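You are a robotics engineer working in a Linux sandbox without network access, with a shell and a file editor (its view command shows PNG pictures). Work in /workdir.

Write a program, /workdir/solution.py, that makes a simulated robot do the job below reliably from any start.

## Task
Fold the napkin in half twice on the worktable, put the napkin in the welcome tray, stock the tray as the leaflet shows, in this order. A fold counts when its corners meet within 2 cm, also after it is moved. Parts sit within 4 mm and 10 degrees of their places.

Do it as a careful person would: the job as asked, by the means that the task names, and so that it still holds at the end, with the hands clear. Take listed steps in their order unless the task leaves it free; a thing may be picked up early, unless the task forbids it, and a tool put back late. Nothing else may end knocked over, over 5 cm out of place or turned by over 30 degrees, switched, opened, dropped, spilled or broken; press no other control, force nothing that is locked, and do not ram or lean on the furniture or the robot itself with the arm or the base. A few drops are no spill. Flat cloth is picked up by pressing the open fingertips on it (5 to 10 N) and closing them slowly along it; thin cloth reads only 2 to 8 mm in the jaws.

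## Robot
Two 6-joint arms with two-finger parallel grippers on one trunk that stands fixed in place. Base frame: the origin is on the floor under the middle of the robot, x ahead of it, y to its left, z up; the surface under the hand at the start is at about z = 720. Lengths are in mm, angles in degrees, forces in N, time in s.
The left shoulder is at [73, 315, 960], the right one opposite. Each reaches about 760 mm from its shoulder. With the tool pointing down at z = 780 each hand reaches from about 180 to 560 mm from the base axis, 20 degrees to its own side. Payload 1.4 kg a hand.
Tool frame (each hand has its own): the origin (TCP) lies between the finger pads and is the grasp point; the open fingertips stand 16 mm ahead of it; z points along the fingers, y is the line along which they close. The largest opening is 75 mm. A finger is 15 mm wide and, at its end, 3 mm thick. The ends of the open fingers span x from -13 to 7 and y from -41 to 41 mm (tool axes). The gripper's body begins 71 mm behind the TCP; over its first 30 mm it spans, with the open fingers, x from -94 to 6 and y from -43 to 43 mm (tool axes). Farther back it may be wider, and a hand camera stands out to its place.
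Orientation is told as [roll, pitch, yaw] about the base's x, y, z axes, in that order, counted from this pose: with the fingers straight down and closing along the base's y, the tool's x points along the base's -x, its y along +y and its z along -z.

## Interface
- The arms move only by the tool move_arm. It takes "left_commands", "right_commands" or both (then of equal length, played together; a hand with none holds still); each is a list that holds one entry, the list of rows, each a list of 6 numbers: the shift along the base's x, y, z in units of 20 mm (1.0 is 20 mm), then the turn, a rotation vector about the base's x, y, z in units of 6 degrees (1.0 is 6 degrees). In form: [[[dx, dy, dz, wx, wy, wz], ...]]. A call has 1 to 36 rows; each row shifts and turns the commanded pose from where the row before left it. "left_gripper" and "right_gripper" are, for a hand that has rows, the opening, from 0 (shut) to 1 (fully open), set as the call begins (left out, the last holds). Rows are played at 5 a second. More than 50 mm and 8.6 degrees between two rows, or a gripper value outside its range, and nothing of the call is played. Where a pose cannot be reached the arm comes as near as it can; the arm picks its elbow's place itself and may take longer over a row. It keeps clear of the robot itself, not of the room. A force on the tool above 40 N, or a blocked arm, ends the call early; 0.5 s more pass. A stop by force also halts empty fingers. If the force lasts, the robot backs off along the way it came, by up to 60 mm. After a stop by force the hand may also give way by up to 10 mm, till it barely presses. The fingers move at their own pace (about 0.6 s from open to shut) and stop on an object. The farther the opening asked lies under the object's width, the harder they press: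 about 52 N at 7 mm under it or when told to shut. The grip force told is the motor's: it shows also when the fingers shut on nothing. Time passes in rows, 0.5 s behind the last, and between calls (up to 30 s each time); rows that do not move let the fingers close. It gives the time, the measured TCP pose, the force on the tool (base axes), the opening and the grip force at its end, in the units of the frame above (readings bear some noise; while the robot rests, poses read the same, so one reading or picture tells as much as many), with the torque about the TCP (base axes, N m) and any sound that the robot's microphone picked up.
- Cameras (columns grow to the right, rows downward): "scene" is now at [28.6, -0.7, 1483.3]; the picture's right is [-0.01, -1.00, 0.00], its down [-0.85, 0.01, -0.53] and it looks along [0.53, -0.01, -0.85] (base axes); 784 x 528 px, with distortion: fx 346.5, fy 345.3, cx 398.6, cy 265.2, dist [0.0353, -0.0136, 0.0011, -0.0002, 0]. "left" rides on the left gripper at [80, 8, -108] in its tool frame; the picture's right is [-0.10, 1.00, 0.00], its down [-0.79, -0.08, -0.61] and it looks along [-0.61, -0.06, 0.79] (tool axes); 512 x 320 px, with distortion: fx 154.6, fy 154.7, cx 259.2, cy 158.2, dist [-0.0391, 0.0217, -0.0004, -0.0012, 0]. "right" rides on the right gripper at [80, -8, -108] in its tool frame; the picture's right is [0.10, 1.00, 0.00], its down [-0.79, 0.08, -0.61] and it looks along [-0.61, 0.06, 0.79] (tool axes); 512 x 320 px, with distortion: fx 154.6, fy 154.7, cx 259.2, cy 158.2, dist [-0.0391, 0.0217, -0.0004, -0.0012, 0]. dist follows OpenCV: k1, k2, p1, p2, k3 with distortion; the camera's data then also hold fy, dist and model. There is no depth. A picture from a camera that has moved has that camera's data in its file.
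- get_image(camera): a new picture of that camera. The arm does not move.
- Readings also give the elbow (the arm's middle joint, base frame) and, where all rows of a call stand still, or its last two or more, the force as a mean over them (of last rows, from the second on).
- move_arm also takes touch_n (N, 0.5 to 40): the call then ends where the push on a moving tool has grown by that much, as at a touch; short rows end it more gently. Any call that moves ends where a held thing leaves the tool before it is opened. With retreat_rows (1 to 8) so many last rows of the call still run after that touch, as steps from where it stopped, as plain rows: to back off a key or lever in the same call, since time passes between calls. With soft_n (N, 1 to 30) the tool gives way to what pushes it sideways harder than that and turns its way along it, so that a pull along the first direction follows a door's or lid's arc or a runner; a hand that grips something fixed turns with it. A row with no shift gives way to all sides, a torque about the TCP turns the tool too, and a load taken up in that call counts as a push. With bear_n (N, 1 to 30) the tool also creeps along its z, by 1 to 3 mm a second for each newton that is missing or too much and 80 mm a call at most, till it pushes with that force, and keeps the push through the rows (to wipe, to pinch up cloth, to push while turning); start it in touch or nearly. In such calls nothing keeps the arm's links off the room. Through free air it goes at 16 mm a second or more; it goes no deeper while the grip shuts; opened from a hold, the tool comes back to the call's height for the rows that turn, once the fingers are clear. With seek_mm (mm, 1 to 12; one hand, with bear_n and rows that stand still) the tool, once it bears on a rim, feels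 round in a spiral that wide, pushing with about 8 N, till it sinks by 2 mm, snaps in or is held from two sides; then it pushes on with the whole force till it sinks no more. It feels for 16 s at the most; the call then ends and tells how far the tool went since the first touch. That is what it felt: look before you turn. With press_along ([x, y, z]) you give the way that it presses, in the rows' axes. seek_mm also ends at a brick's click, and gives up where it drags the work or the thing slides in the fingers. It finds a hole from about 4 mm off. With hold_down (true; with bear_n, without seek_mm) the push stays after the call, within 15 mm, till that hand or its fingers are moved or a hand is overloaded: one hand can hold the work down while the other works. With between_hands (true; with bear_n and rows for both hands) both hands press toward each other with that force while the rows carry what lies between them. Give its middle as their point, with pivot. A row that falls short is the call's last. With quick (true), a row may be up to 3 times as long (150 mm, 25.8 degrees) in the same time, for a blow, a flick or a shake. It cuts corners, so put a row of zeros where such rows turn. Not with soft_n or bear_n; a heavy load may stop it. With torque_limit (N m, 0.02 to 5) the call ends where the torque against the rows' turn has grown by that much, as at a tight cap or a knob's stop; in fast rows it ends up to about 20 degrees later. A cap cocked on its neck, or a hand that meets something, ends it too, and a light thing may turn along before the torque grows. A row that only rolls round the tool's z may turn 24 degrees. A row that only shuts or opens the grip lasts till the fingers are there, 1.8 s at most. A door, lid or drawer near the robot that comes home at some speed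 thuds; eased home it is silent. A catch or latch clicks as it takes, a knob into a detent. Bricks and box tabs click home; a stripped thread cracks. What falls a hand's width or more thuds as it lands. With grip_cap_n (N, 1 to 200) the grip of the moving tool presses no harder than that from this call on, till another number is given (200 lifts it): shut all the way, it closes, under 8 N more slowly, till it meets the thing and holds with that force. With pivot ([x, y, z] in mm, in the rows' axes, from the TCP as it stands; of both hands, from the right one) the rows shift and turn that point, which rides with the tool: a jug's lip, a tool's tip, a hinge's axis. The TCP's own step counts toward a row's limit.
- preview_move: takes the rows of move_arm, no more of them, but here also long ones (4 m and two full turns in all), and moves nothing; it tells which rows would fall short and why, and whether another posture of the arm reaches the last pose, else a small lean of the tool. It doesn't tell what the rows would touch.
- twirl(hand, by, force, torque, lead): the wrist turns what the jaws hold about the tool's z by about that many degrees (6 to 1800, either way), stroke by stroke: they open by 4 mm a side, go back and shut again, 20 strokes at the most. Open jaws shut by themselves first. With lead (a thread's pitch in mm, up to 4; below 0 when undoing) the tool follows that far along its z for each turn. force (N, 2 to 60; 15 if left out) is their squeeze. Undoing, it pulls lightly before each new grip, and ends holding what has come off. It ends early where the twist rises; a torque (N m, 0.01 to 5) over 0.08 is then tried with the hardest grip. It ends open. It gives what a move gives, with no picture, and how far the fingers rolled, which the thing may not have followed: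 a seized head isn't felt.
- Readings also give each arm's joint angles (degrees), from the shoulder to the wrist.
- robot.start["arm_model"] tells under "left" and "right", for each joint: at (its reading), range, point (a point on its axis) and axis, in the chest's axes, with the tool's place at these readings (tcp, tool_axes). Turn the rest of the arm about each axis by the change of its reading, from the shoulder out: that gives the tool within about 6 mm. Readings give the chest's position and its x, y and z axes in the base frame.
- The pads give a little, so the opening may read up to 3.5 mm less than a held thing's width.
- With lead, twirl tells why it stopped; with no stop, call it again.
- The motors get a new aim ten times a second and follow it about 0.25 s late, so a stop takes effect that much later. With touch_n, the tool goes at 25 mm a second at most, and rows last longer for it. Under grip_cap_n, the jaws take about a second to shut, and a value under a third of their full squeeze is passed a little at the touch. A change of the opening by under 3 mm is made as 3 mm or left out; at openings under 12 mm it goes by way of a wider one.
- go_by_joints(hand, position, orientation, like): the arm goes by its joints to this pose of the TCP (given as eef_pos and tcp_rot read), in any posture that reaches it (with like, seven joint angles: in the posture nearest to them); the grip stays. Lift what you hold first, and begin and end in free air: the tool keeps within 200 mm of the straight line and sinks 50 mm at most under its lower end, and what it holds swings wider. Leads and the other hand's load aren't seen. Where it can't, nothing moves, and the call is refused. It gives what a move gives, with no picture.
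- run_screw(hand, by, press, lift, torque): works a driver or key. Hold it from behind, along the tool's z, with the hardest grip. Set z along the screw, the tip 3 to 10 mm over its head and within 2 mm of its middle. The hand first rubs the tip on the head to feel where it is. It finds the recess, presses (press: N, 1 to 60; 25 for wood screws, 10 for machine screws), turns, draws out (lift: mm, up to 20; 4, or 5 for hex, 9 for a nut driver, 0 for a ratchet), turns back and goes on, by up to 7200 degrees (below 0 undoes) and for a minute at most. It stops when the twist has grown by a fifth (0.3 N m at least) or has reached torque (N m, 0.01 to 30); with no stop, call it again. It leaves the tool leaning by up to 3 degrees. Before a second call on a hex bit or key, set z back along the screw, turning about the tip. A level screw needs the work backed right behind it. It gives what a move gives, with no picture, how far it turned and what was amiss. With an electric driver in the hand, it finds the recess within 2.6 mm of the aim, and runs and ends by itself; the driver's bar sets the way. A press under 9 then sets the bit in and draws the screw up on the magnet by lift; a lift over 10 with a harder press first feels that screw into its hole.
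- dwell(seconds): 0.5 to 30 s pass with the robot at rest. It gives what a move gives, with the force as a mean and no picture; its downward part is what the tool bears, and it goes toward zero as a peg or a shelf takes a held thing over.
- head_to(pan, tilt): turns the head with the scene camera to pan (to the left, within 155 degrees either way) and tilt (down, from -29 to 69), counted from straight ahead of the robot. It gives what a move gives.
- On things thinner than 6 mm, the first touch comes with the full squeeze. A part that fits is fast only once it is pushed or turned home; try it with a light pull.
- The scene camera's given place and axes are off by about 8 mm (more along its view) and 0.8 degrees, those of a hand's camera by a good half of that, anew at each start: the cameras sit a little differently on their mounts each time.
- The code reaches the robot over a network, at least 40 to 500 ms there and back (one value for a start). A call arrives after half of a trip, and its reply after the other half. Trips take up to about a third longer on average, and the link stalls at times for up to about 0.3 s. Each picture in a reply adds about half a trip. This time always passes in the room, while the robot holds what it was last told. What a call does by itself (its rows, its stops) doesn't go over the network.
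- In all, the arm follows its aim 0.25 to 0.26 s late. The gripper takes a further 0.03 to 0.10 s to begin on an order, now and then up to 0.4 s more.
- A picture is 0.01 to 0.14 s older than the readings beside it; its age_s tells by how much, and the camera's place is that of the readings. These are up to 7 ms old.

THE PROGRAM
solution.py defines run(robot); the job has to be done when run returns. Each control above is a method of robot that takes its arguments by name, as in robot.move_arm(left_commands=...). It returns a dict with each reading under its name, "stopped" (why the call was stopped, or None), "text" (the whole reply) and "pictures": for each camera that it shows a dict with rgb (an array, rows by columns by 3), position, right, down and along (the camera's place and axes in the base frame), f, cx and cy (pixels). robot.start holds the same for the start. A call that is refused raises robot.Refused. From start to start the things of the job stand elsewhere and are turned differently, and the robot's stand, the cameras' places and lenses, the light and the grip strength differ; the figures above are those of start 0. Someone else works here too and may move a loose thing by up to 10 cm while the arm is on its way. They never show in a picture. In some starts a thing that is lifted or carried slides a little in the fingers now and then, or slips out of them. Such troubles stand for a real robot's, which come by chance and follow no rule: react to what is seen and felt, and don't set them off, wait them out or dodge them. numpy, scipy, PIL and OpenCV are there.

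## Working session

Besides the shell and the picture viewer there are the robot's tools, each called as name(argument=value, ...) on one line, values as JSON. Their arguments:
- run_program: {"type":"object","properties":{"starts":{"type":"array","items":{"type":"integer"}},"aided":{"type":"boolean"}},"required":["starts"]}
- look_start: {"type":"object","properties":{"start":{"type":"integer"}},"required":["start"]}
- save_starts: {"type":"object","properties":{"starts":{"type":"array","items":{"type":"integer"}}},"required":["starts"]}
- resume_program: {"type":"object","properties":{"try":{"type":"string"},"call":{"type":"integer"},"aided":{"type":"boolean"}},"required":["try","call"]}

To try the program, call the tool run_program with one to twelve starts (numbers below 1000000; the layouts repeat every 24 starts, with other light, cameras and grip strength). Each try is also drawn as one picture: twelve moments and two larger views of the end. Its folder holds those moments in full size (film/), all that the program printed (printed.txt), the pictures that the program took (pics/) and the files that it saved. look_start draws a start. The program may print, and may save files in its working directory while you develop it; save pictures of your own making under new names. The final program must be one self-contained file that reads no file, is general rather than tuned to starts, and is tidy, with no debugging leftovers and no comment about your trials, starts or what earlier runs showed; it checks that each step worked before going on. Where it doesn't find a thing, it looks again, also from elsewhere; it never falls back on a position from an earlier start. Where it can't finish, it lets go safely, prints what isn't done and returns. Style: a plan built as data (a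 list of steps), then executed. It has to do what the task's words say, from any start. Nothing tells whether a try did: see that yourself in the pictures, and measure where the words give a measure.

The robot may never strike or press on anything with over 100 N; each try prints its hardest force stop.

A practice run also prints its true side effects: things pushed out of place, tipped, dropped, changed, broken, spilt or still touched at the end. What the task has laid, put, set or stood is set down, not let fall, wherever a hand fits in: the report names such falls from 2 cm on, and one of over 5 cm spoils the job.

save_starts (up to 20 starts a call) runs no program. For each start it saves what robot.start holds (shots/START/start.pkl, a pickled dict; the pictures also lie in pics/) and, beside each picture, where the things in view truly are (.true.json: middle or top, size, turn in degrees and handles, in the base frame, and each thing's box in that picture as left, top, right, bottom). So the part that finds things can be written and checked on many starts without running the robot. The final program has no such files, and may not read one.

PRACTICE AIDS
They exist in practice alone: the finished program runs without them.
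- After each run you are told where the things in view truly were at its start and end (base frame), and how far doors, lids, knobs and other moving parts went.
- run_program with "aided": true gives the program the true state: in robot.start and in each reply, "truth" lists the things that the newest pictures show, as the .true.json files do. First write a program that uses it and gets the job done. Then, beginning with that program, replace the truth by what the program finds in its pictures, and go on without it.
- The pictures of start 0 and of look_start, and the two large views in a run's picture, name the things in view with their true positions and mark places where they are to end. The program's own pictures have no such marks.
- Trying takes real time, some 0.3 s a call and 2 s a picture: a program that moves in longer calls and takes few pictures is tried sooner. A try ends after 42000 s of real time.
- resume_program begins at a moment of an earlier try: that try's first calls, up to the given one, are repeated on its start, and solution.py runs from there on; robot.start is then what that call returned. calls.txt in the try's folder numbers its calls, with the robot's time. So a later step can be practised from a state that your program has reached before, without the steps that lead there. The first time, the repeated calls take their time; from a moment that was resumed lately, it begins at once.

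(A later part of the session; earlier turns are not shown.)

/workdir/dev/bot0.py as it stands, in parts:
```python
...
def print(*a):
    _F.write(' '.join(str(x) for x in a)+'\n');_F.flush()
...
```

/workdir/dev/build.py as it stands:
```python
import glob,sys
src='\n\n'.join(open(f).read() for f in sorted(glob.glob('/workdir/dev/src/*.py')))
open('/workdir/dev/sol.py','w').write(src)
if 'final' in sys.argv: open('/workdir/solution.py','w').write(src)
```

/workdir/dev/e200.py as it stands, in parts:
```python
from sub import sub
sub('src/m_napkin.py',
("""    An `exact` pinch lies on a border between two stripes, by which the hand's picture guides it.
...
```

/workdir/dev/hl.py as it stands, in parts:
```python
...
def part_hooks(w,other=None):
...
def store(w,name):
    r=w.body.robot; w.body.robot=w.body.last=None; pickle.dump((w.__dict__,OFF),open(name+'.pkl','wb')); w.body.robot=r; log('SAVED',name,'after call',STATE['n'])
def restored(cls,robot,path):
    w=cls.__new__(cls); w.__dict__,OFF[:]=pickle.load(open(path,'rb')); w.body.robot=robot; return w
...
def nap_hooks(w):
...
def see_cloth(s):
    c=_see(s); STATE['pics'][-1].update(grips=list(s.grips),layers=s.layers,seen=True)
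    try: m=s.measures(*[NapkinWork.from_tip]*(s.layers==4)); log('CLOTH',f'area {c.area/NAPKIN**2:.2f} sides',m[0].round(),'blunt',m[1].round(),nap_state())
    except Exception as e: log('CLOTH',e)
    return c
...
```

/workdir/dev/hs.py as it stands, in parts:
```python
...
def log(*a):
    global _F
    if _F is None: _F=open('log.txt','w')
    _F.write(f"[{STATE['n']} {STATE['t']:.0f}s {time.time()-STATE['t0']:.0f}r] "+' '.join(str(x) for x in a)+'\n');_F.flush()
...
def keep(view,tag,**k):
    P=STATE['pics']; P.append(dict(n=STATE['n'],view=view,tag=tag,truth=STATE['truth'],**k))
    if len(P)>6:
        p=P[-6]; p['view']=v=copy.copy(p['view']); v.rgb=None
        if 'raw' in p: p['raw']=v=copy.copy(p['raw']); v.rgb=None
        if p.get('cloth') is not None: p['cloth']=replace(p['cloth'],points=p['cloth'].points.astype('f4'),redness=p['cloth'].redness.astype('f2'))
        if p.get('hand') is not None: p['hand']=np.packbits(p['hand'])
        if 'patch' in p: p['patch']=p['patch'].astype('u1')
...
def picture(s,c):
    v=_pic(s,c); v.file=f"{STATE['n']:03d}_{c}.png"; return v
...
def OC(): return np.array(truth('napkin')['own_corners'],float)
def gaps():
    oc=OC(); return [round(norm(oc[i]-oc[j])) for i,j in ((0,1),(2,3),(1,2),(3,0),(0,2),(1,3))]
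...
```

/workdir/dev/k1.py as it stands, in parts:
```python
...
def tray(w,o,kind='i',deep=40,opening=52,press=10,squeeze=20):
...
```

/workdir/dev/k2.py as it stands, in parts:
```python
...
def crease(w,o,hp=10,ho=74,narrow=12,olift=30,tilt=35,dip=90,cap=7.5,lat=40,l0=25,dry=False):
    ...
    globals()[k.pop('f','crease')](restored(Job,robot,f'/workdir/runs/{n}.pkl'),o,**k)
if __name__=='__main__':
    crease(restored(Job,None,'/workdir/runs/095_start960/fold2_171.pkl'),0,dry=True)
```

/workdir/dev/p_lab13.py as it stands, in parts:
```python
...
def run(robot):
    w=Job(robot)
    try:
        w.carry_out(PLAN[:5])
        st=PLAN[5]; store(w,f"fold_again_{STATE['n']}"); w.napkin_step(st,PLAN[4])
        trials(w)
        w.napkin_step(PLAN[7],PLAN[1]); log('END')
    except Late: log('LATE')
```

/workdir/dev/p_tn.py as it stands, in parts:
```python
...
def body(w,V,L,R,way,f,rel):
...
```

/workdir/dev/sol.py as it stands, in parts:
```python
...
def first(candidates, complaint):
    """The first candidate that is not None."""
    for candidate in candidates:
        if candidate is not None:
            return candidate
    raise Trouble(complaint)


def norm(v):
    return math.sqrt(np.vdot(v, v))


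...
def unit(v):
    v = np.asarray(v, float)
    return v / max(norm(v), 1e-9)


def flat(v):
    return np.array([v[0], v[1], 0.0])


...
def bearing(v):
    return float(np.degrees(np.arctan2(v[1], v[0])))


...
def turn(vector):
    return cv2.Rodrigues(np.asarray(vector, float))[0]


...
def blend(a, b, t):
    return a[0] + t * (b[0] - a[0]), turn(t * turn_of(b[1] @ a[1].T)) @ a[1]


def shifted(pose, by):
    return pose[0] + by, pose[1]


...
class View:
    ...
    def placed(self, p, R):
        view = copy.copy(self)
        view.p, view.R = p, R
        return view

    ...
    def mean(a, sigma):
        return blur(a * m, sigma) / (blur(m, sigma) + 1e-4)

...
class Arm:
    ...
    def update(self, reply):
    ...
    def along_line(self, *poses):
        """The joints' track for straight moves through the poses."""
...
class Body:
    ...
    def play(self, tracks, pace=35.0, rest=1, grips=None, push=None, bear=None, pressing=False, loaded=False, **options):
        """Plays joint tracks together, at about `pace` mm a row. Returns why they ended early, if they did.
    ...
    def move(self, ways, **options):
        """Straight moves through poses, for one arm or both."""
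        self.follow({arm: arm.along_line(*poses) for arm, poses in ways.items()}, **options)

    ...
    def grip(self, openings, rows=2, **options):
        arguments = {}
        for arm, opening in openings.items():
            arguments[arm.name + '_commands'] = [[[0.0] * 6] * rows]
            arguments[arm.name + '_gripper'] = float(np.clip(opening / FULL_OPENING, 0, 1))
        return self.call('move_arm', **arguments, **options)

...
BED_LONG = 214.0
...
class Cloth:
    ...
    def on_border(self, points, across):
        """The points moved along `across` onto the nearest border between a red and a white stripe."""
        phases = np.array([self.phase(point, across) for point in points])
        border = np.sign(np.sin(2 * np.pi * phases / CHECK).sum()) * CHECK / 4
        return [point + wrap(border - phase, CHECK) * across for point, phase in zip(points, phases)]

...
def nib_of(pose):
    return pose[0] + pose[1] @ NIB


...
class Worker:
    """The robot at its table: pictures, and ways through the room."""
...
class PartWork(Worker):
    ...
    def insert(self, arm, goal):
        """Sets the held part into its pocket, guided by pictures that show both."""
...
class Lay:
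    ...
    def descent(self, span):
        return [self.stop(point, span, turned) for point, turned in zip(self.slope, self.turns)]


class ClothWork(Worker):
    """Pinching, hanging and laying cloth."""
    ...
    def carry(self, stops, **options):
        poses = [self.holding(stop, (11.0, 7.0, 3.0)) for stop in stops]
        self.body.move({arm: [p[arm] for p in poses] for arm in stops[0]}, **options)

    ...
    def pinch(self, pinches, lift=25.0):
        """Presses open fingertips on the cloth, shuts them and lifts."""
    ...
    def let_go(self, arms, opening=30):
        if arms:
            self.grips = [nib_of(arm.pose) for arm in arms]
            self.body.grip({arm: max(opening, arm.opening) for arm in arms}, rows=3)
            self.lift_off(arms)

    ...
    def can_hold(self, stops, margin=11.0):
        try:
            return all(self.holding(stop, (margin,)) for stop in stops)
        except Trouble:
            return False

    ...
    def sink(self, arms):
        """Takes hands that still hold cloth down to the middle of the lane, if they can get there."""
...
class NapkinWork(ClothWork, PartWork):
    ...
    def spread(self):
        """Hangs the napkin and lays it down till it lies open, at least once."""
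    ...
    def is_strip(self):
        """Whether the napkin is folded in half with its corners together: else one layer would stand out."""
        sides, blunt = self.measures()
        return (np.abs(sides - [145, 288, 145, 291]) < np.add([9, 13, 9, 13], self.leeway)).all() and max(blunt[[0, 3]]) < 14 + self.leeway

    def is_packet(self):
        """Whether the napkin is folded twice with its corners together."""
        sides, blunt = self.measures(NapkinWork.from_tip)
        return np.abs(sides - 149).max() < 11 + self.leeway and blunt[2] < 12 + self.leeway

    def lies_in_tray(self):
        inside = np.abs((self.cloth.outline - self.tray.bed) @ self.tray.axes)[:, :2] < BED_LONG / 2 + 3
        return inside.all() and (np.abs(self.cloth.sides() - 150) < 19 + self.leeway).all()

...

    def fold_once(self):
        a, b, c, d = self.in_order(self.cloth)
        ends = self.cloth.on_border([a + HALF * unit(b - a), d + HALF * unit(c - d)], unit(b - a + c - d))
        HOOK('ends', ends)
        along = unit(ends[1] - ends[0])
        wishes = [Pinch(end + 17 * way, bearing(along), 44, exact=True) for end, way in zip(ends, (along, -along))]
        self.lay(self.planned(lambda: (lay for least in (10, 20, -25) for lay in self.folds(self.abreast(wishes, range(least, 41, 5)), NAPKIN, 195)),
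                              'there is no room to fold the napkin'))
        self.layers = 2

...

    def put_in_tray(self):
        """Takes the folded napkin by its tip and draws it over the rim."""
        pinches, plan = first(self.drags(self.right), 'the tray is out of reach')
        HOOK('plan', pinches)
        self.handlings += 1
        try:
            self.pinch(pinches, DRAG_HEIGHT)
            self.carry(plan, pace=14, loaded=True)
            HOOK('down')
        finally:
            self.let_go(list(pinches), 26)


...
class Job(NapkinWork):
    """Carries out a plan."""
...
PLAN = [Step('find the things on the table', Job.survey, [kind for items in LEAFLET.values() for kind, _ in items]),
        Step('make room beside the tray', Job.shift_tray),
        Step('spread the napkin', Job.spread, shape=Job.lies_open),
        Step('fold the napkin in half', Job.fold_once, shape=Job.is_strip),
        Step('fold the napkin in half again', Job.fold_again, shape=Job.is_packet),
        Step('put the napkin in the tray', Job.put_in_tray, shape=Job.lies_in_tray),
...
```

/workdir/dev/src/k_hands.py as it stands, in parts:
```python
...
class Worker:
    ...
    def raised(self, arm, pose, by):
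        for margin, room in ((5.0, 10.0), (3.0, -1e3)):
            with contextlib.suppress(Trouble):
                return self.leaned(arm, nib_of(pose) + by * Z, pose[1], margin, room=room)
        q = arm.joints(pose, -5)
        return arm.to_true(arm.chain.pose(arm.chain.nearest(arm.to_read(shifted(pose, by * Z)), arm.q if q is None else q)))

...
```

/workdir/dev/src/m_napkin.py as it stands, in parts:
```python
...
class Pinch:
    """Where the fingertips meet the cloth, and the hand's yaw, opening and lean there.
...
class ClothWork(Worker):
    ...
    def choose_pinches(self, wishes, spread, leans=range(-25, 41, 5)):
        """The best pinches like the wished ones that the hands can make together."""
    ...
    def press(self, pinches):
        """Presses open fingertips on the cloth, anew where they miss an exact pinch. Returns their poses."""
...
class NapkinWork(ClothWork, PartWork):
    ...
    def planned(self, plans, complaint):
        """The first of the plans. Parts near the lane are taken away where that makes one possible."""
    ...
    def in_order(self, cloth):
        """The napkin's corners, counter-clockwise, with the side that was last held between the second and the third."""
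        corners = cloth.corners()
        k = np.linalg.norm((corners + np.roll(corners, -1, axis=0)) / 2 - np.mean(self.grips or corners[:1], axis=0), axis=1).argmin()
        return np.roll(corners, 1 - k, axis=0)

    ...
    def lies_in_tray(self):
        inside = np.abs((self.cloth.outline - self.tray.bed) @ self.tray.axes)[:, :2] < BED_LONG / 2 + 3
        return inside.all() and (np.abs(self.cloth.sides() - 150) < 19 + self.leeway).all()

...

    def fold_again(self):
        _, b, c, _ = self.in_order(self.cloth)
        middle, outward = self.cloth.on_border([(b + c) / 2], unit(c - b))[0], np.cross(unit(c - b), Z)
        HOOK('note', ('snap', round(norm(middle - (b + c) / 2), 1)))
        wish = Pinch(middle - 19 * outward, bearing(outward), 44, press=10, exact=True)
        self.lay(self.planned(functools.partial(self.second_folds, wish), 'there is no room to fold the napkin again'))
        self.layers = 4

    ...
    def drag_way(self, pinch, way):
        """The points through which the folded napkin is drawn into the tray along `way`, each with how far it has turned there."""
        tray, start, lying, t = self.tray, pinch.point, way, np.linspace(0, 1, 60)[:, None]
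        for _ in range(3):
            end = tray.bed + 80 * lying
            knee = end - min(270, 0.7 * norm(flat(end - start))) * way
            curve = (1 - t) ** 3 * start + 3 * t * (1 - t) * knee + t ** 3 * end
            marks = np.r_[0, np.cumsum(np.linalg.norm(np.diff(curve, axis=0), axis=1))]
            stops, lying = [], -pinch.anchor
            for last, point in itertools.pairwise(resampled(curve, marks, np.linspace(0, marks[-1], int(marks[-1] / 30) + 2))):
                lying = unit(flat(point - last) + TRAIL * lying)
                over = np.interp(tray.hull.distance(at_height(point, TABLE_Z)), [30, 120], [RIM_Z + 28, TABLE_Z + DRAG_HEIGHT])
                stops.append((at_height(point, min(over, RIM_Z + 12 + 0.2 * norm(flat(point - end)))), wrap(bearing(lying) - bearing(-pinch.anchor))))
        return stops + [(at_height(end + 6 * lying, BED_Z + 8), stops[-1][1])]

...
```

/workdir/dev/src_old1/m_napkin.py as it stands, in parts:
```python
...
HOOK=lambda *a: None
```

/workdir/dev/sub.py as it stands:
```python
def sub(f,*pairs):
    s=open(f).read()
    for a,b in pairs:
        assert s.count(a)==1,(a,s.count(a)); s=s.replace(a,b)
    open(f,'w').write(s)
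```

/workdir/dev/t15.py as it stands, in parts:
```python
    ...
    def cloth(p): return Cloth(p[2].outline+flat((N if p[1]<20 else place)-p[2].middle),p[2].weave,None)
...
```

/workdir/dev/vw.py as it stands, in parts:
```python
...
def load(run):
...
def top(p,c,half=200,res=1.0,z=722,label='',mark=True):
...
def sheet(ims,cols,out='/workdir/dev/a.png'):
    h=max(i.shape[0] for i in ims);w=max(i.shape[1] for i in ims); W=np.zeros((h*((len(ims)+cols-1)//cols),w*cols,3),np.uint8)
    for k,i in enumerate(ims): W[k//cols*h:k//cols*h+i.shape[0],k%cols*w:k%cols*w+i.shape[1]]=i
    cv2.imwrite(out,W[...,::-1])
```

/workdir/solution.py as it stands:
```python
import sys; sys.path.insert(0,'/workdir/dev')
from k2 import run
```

```bash
cd /workdir/dev; python - <<'E'
from sub import sub
sub('src/m_napkin.py',
("""    def fold_again(self):
        _, b, c, _ = self.in_order(self.cloth)
        middle, outward = self.cloth.on_border([(b + c) / 2], unit(c - b))[0], np.cross(unit(c - b), Z)
        HOOK('note', ('snap', round(norm(middle - (b + c) / 2), 1)))
        wish = Pinch(middle - 19 * outward, bearing(outward), 44, press=10, exact=True)
        self.lay(self.planned(functools.partial(self.second_folds, wish), 'there is no room to fold the napkin again'))
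""",
"""    def crease(self, wish, arms):
        \"\"\"Pushes both layers of the strip up into a ridge, along which it will then bend.\"\"\"
        pinches = first((self.choose_pinches({arm: wish}, 0) for arm in arms), 'the hem of the napkin is out of reach')
        HOOK('plan', pinches)
        for arm, pose in self.press(pinches).items():
            self.body.grip({arm: 28}, rows=12, grip_cap_n=7.5)
            self.body.play({arm: arm.along_line(shifted(pose, 8 * Z))}, pace=6)
            self.body.move({arm: [self.raised(arm, pose, 55)]}, pace=14, grips={arm: 44})
            HOOK('creased')

    def fold_again(self):
        a, b, c, d = self.in_order(self.cloth)
        closed, free = self.cloth.on_border([(b + c) / 2, (a + d) / 2], unit(c - b + d - a))
        HOOK('note', ('snap', [round(norm(p - q), 1) for p, q in zip((closed, free), [(b + c) / 2, (a + d) / 2])]))
        outward = unit(closed - free)
        wish = Pinch(closed - 14 * outward, bearing(outward), 44, press=10, exact=True)
        lay = self.planned(functools.partial(self.second_folds, wish), 'there is no room to fold the napkin again')
        self.crease(Pinch(free + 22 * outward, bearing(outward), 74, press=18, exact=True), [*lay.pinches, *self.arms])
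        self.lay(lay)
"""))
E
python build.py; sed -n 1,17p src/k_hands.py; grep -n "TIP_APEXES *=" -A2 src/*.py; sed -n 109,133p src/k_hands.py; ls ../runs/122_*/fold_again_*.pkl
```

```text
# ---------------------------------------------------------------- moving about

# The point of the shut fingers that touches the table.
NIB = np.array([5.0, 0.0, 13.0])
TRAVEL_Z = 880.0
ARM_GAP = 24.0
HEAD_POSES = [(0, 58), (0, 53), (-8, 60), (8, 60)]


def nib_of(pose):
    return pose[0] + pose[1] @ NIB


def by_nib(point, R):
    return point - R @ NIB, R


src/c_arms.py:20:TIP_APEXES = np.array([[8.4, -38.8, 17.8], [8.4, 38.8, 17.8]])
src/c_arms.py-21-# Spheres (x, y, z, radius) in the tool's frame: a shut finger, and the rest of the hand with its camera.
src/c_arms.py-22-FINGER = np.array([[x, r, z, r] for z, back, r in ((14, 2, 2), (7, -8, 2.3), (0, -14, 2.8), (-10, -22, 3.5), (-20, -29, 4.5),
    def travel(self, goals, grips=None):
        try:
            self.go_over(goals, grips)
        except Trouble:
            self.part_hands()
            self.go_over(goals, grips)

    def go_over(self, goals, grips):
        """Takes hands to poses by their joints."""
        low = [arm for arm in goals if nib_of(arm.pose)[2] < TRAVEL_Z - 15]
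        if low:
            self.body.move({arm: [self.raised(arm, arm.pose, TRAVEL_Z - nib_of(arm.pose)[2])] for arm in low}, rest=0)
        for aside in (0, 80, 160):
            tracks = {arm: self.way_over(arm, goal, aside) for arm, goal in goals.items()}
            if self.tracks_apart(tracks):
                return self.body.follow(tracks, pace=40, grips=grips)
            for a, b in itertools.permutations(goals, 2):
                if self.tracks_apart({a: tracks[a]}) and self.tracks_apart({a: tracks[a][[-1, -1]], b: tracks[b]}):
                    for arm in (a, b):
                        self.body.follow({arm: tracks[arm]}, pace=40, grips=grips)
                    return None
        self.body.move({arm: [self.leaned(arm, nib_of(arm.pose) + 120 * arm.side * Y, arm.pose[1], 3.0)] for arm in goals})
        self.body.follow({arm: self.way_over(arm, goal, 160) for arm, goal in goals.items()}, pace=40, grips=grips)

    @staticmethod
../runs/122_start1056/fold_again_141.pkl
../runs/122_start1058/fold_again_154.pkl
../runs/122_start1061/fold_again_117.pkl
../runs/122_start1063/fold_again_170.pkl
../runs/122_start1063/fold_again_365.pkl
../runs/122_start1065/fold_again_153.pkl
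../runs/122_start1068/fold_again_144.pkl
../runs/122_start1068/fold_again_285.pkl
../runs/122_start1070/fold_again_329.pkl
../runs/122_start1072/fold_again_137.pkl
../runs/122_start1076/fold_again_156.pkl
../runs/122_start1076/fold_again_379.pkl
../runs/122_start1078/fold_again_127.pkl
../runs/122_start1078/fold_again_413.pkl
```

```bash
cd /workdir/dev; cat > p_lab15.py <<'E'
import sys; sys.path.insert(0,'/workdir/dev')
from hl import *
import hs
LIMIT=1350
class Late(BaseException): pass
_o=Worker.observe
def observe(s):
    if time.time()-STATE['t0']>STATE.get('limit',LIMIT): raise Late
    _o(s)
Worker.observe=observe
def offs(arm,tip):
    C=OC()[STATE['o'][::-arm.side]]; f=unit(flat(tip-C.mean(0))); D=C-C.mean(0); t=D@np.cross(Z,f)*arm.side
    return f"{max(gaps())} t {t.round().astype(int).tolist()} r {(-D@f).round().astype(int).tolist()} dir {-arm.side*bearing(f):.0f}"
def relay(w,lay,arm,psi,more):
    D=lay.descent(0); out=[]
    for st,k in zip(D,(1,1,1,.3,0)):
        p,R=st[arm]; out.append({arm:(p,turn(np.radians(k*psi*arm.side)*Z)@turn(np.radians(-k*more*arm.side)*X)@R)})
    e,R0=D[-1][arm]; R1=out[0][arm][1]
    up=[{arm:(e+[dx,0,dz],blend((e,R0),(e,R1),t)[1])} for dx,dz,t in((-35,105,.4),(-110,195,.8),(-190,230,1))]
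    return up,out
def lay(w,L):
    if w.layers!=2 or len(L.pinches)>1 or not list(L.pinches.values())[0].exact: return ClothWork.lay(w,L)
    (arm,),=[L.pinches]; sol.HOOK('plan',L.pinches)
    def snap(tag):
        keep(w.body.picture('scene').placed(w.head.p,w.head.R),'stage',stage=tag,poses=[arm.pose])
        if tag!='hang': log('RES',tag,offs(arm,nib_of(arm.pose)) if tag!='creased' else sorted(gaps())[:2])
    snap('creased')
    try:
        w.pinch(L.pinches); w.carry(L.rise,pace=28); w.carry(L.descent(0)[:1],pace=22,rest=3,loaded=True); snap('hang')
        w.carry(L.descent(0)[1:],pace=18,loaded=True); snap('first'+arm.name[0])
        for psi,more in((25,0),(0,25),(-25,0)):
            up,out=relay(w,L,arm,psi,more)
            if not w.can_hold(up+out,7.): up,out=relay(w,L,arm,psi*.6,more*.6); log('RES less')
            if not w.can_hold(up+out,7.): log('RES skip'); continue
            w.carry(up+out[:1],pace=25,rest=3,loaded=True); w.carry(out[1:],pace=18,loaded=True); snap(f'{psi}/{more}')
    except Trouble: w.sink([arm]); raise
    finally: w.let_go([arm])
    STATE['arm']=arm
Job.lay=lay
@guarded
def run(robot):
    w=Job(robot); part_hooks(w,nap_hooks(w))
    try:
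        for st in PLAN[:2]: st.work(w,*st.arguments)
        while True:
            w.spread(); C=OC(); m=C.mean(0); STATE['o']=[int(((C-m)@[x,y,0]).argmax()) for x,y in((-1,1),(1,1),(1,-1),(-1,-1))]
            if time.time()-STATE['t0']>LIMIT-170: raise Late
            store(w,f"fold_once_{STATE['n']}"); w.fold_once(); w.see_cloth(); log('RES strip',w.is_strip(),sorted(gaps())[:2],STATE['o']); STATE['pics'][-1].update(what='fold_once')
            if sorted(gaps())[1]<32: break
        STATE['limit']=LIMIT+900; store(w,f"fold_again_{STATE['n']}")
        w.fold_again(); w.see_cloth(); log('RES packet',w.is_packet(),offs(STATE['arm'],w.grips[0])); STATE['pics'][-1].update(what='fold_again'); store(w,f"put_in_tray_{STATE['n']}")
        if max(gaps())<45 and time.time()-STATE['t0']<LIMIT+450:
            w.put_in_tray(); w.see_cloth(); log('RES tray',w.lies_in_tray(),offs(STATE['arm'],w.grips[0])); STATE['pics'][-1].update(what='put_in_tray')
    except Late: log('LATE')
if __name__=='__main__':
    import glob
    for f in sorted(glob.glob('/workdir/runs/122_*/fold_again_*.pkl')):
        w=restored(Job,None,f)
        def crease(wish,arms):
            P=first((w.choose_pinches({arm: wish}, 0) for arm in arms),'no'); print(f[23:27],[(a.name,p.lean,p.point.round()) for a,p in P.items()],end=' ')
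        def L_(L):
            (arm,)=L.pinches; print(arm.name,L.pinches[arm].lean,[[w.can_hold(sum(relay(w,L,arm,k*p,k*m),[]),7.) for k in(1,.6)] for p,m in((25,0),(0,25),(-25,0))])
        w.crease=crease; w.lay=L_
        try: w.fold_again()
        except Exception as e: print(f,e)
E
cd /tmp; python /workdir/dev/p_lab15.py; grep -A3 -B8 "DID put_in_tray" /workdir/runs/122_start1063/log.txt | cut -c1-170 | grep -v look; grep -B12 "not in the fingers \['g'" /workdir/runs/122_start1061/log.txt | cut -c1-150| grep -v look
```

```text
1056 [('left', 0, array([344.,  32., 720.]))] left 0 [[True, True], [True, True], [True, True]]
1058 [('right', 0, array([402.,  16., 720.]))] right 20 [[True, True], [True, True], [True, True]]
1061 [('right', 0, array([350.,  15., 720.]))] right 10 [[True, True], [False, True], [True, True]]
1063 [('right', 0, array([390., -90., 720.]))] right 5 [[True, True], [True, True], [True, True]]
1063 [('right', 0, array([393., -92., 720.]))] right 5 [[True, True], [True, True], [True, True]]
1065 [('right', 0, array([392., -81., 720.]))] right 5 [[True, True], [True, True], [True, True]]
1068 [('left', 0, array([400.,  97., 720.]))] left 5 [[True, True], [True, True], [True, True]]
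1068 [('left', 0, array([403.,  93., 720.]))] left 5 [[True, True], [True, True], [True, True]]
1070 [('right', 0, array([301.,   2., 720.]))] right 0 [[True, True], [True, True], [True, True]]
1072 [('right', -5, array([289.,  -0., 720.]))] right 0 [[True, True], [True, True], [True, True]]
1076 [('right', 0, array([404., -71., 720.]))] right 10 [[True, True], [True, True], [True, True]]
1076 [('right', 0, array([400., -73., 720.]))] right 10 [[True, True], [True, True], [True, True]]
1078 [('right', 0, array([393.,  -3., 720.]))] right 20 [[True, True], [True, True], [True, True]]
1078 [('right', 0, array([390.,   4., 720.]))] right 20 [[True, True], [True, True], [True, True]]
[221 497s 1317r] NOTE ('anchor', 34.3, np.float64(1.1))
[222 499s 1326r] NOTE ('anchor', 16.5, np.float64(-3.3))
[223 501s 1339r] NOTE ('anchor', 2.2, np.float64(-3.5))
[224 502s 1346r]   grip right 2.2 23.4N nib [521.  -42.3 724.3] [95.8 31.5 -0. ] F [5.9 1.7 0.8]
[226 503s 1357r]   STAGE 4 lifted gaps [11, 11, 12, 7, 11, 17] xy 17 z [5, 2, 1, 5] [2.2]
[230 520s 1483r]   grip right 25.9 0.2N nib [ 496.1 -548.9  735.5] [41.3  6.2  1.3] F [ 2.7 -2.7 -0.5]
[234 529s 1500r] OBSERVE cpu 1.5 tray [ 0.7 -0. ] -0.2 [510.0, -469.0] -82.0
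[234 529s 1500r] CLOTH area 0.27 sides [153. 150. 161. 145.] blunt [4. 1. 5. 6.] gaps [5, 6, 14, 5, 10, 11] xy 14 z [10, 8, 7, 12]
[234 529s 1500r] DID put_in_tray False gaps [5, 6, 14, 5, 10, 11] xy 14 z [10, 8, 7, 12]
[234 529s 1500r] SAVED spread_234 after call 234
[235 529s 1503r] OBSERVE cpu 1.5 tray [0.7 0. ] -0.2 [510.0, -469.0] -82.0
[235 529s 1503r] CLOTH area 0.27 sides [153. 150. 161. 144.] blunt [4. 2. 5. 6.] gaps [5, 6, 14, 5, 10, 11] xy 14 z [10, 8, 7, 12]
[138 317s 940r] OBSERVE cpu 1.1 tray [-0.  -1.2] -0.4 [485.0, -342.0] 180.0
[138 317s 940r] CLOTH area 0.27 sides [157. 149. 147. 153.] blunt [12. 10. 11.  8.] gaps [45, 45, 7, 2, 44, 46] xy 46 z [1, 3, 1, 1]
[138 317s 940r] DID fold_again True gaps [45, 45, 7, 2, 44, 46] xy 46 z [1, 3, 1, 1]
[138 317s 940r] SAVED put_in_tray_138 after call 138
[138 317s 941r] PLAN 4 [('r', array([519.,  33., 720.]), 98, 35)]
[147 338s 984r] NOTE ('anchor', 34.6, np.float64(-3.9))
[148 340s 991r] NOTE ('anchor', 16.4, np.float64(-3.6))
[149 341s 998r] NOTE ('anchor', 0.0, np.float64(-6.4))
[150 343s 1003r]   grip right 0.0 21.7N nib [498.6  27.2 726.9] [98.5 38.8 -0.3] F [6.8 2.3 0.4]
[152 344s 1008r]   STAGE 4 lifted gaps [45, 45, 7, 3, 43, 47] xy 47 z [1, 3, 1, 2] [0.0]
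[154 347s 1011r]   grip right 26.0 0.0N nib [518.8  31.5 735.7] [97.7 35.4  0.4] F [ 0.4 -0.9  0.2]
[155 348s 1015r] TROUBLE the napkin is not in the fingers ['g', 'put_in_tray', 'pinch', 'check_held']
```

```bash
cd /workdir/dev; cat > t192.py <<'E'
from vw import *
np.set_printoptions(precision=0,suppress=True)
ims=[]
for r in sys.argv[1:]:
    P=load(r+'*')
    for p in P:
        if p.get('what')=='put_in_tray':
            t=p['tray']; d=((p['cloth'].outline-t.bed)@t.axes)[:,:2]; print(r,d.min(0),d.max(0),(p['grips'][0]-t.bed)@t.axes); ims.append(top(p,t.bed,150,.8,z=728,label=r[-4:]))
sheet(ims,4)
E
python t192.py 122_start1063 122_start1061; sed -n 187,225p src/k_hands.py
```

```text
122_start1063 [-50.6 -91.6] [115.3  70.1] [73.8 39.9  9. ]
122_start1061 [-67.2 -62.9] [102.1 109.3] [-56.6  66.8   9.2]
    def observe(self):
        """Parks the hands and brings what is known of the things up to date with a head picture."""
        self.park()
        view = self.overview()
        self.find_large_things(view)
        self.table.add(view, self.covered(view.p))
        self.cloth = self.cloth_in(view)
        ignored = grow(silhouette(view, self.leaflet.solids()), 1)
        for part in self.parts[len(self.loose):]:
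            ignored |= grow(part.pixels(view), 1)
        if self.cloth:
            ignored |= grow(cv2.fillPoly(np.zeros(ignored.shape, np.uint8), [np.round(view.project(self.cloth.outline)).astype(np.int32)], 1), 2)
        felt, known = grow(silhouette(view, self.board.solids()), 1), self.loose
        for mask in (ignored | silhouette(view, [self.tray.hull]), ignored):
            self.loose = find_parts(Votes(view, self.table, 22, mask, felt), self.table, self.floor, self.wanted, known)
            if self.cloth and self.tray.hull.distance(self.cloth.middle) > 0 or all(part.score > SURE / 2 for part in self.loose):
                break
        self.cloth = self.cloth_in(view)

    def cloth_in(self, view):
        ignored = grow(hidden(view.p, self.table, self.things(self.tray)), 1)
        cloth = find_cloth(view, self.table, ignored, TABLE_Z + 3)
        return find_cloth(view, self.table, ignored, BED_Z + 3) if cloth and self.tray.hull.distance(cloth.middle + Z) < 0 else cloth
```

View /workdir/dev/a.png

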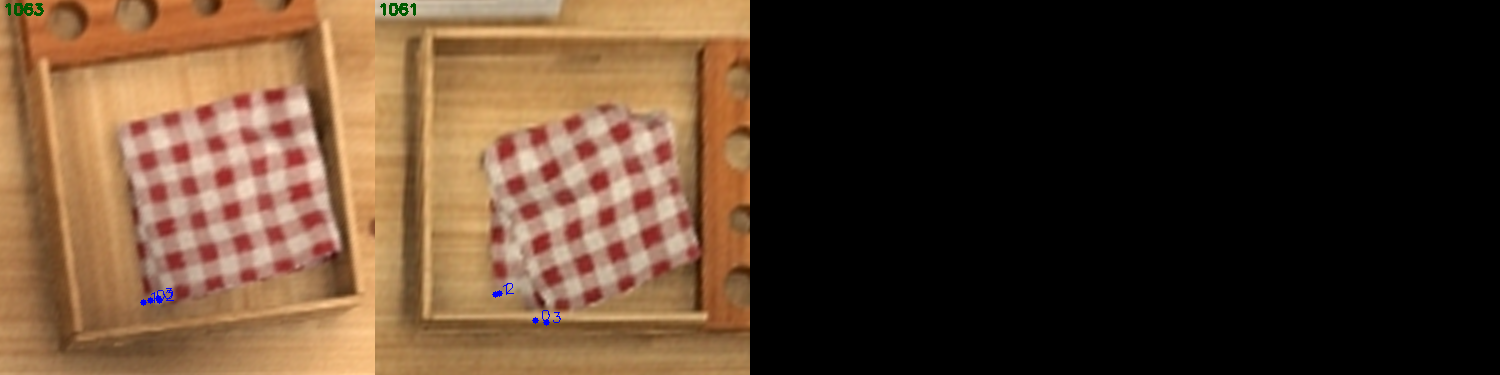

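```bash
cd /workdir/dev; python - <<'E'
from sub import sub
sub('src/m_napkin.py',("end = tray.bed + 80 * lying","end = tray.bed + 64 * lying"),("< BED_LONG / 2 + 3","< BED_LONG / 2 + 8"))
E
python build.py; printf "import sys; sys.path.insert(0,'/workdir/dev')\nfrom p_lab15 import run\n" > ../solution.py
```

```text
(no output)
```

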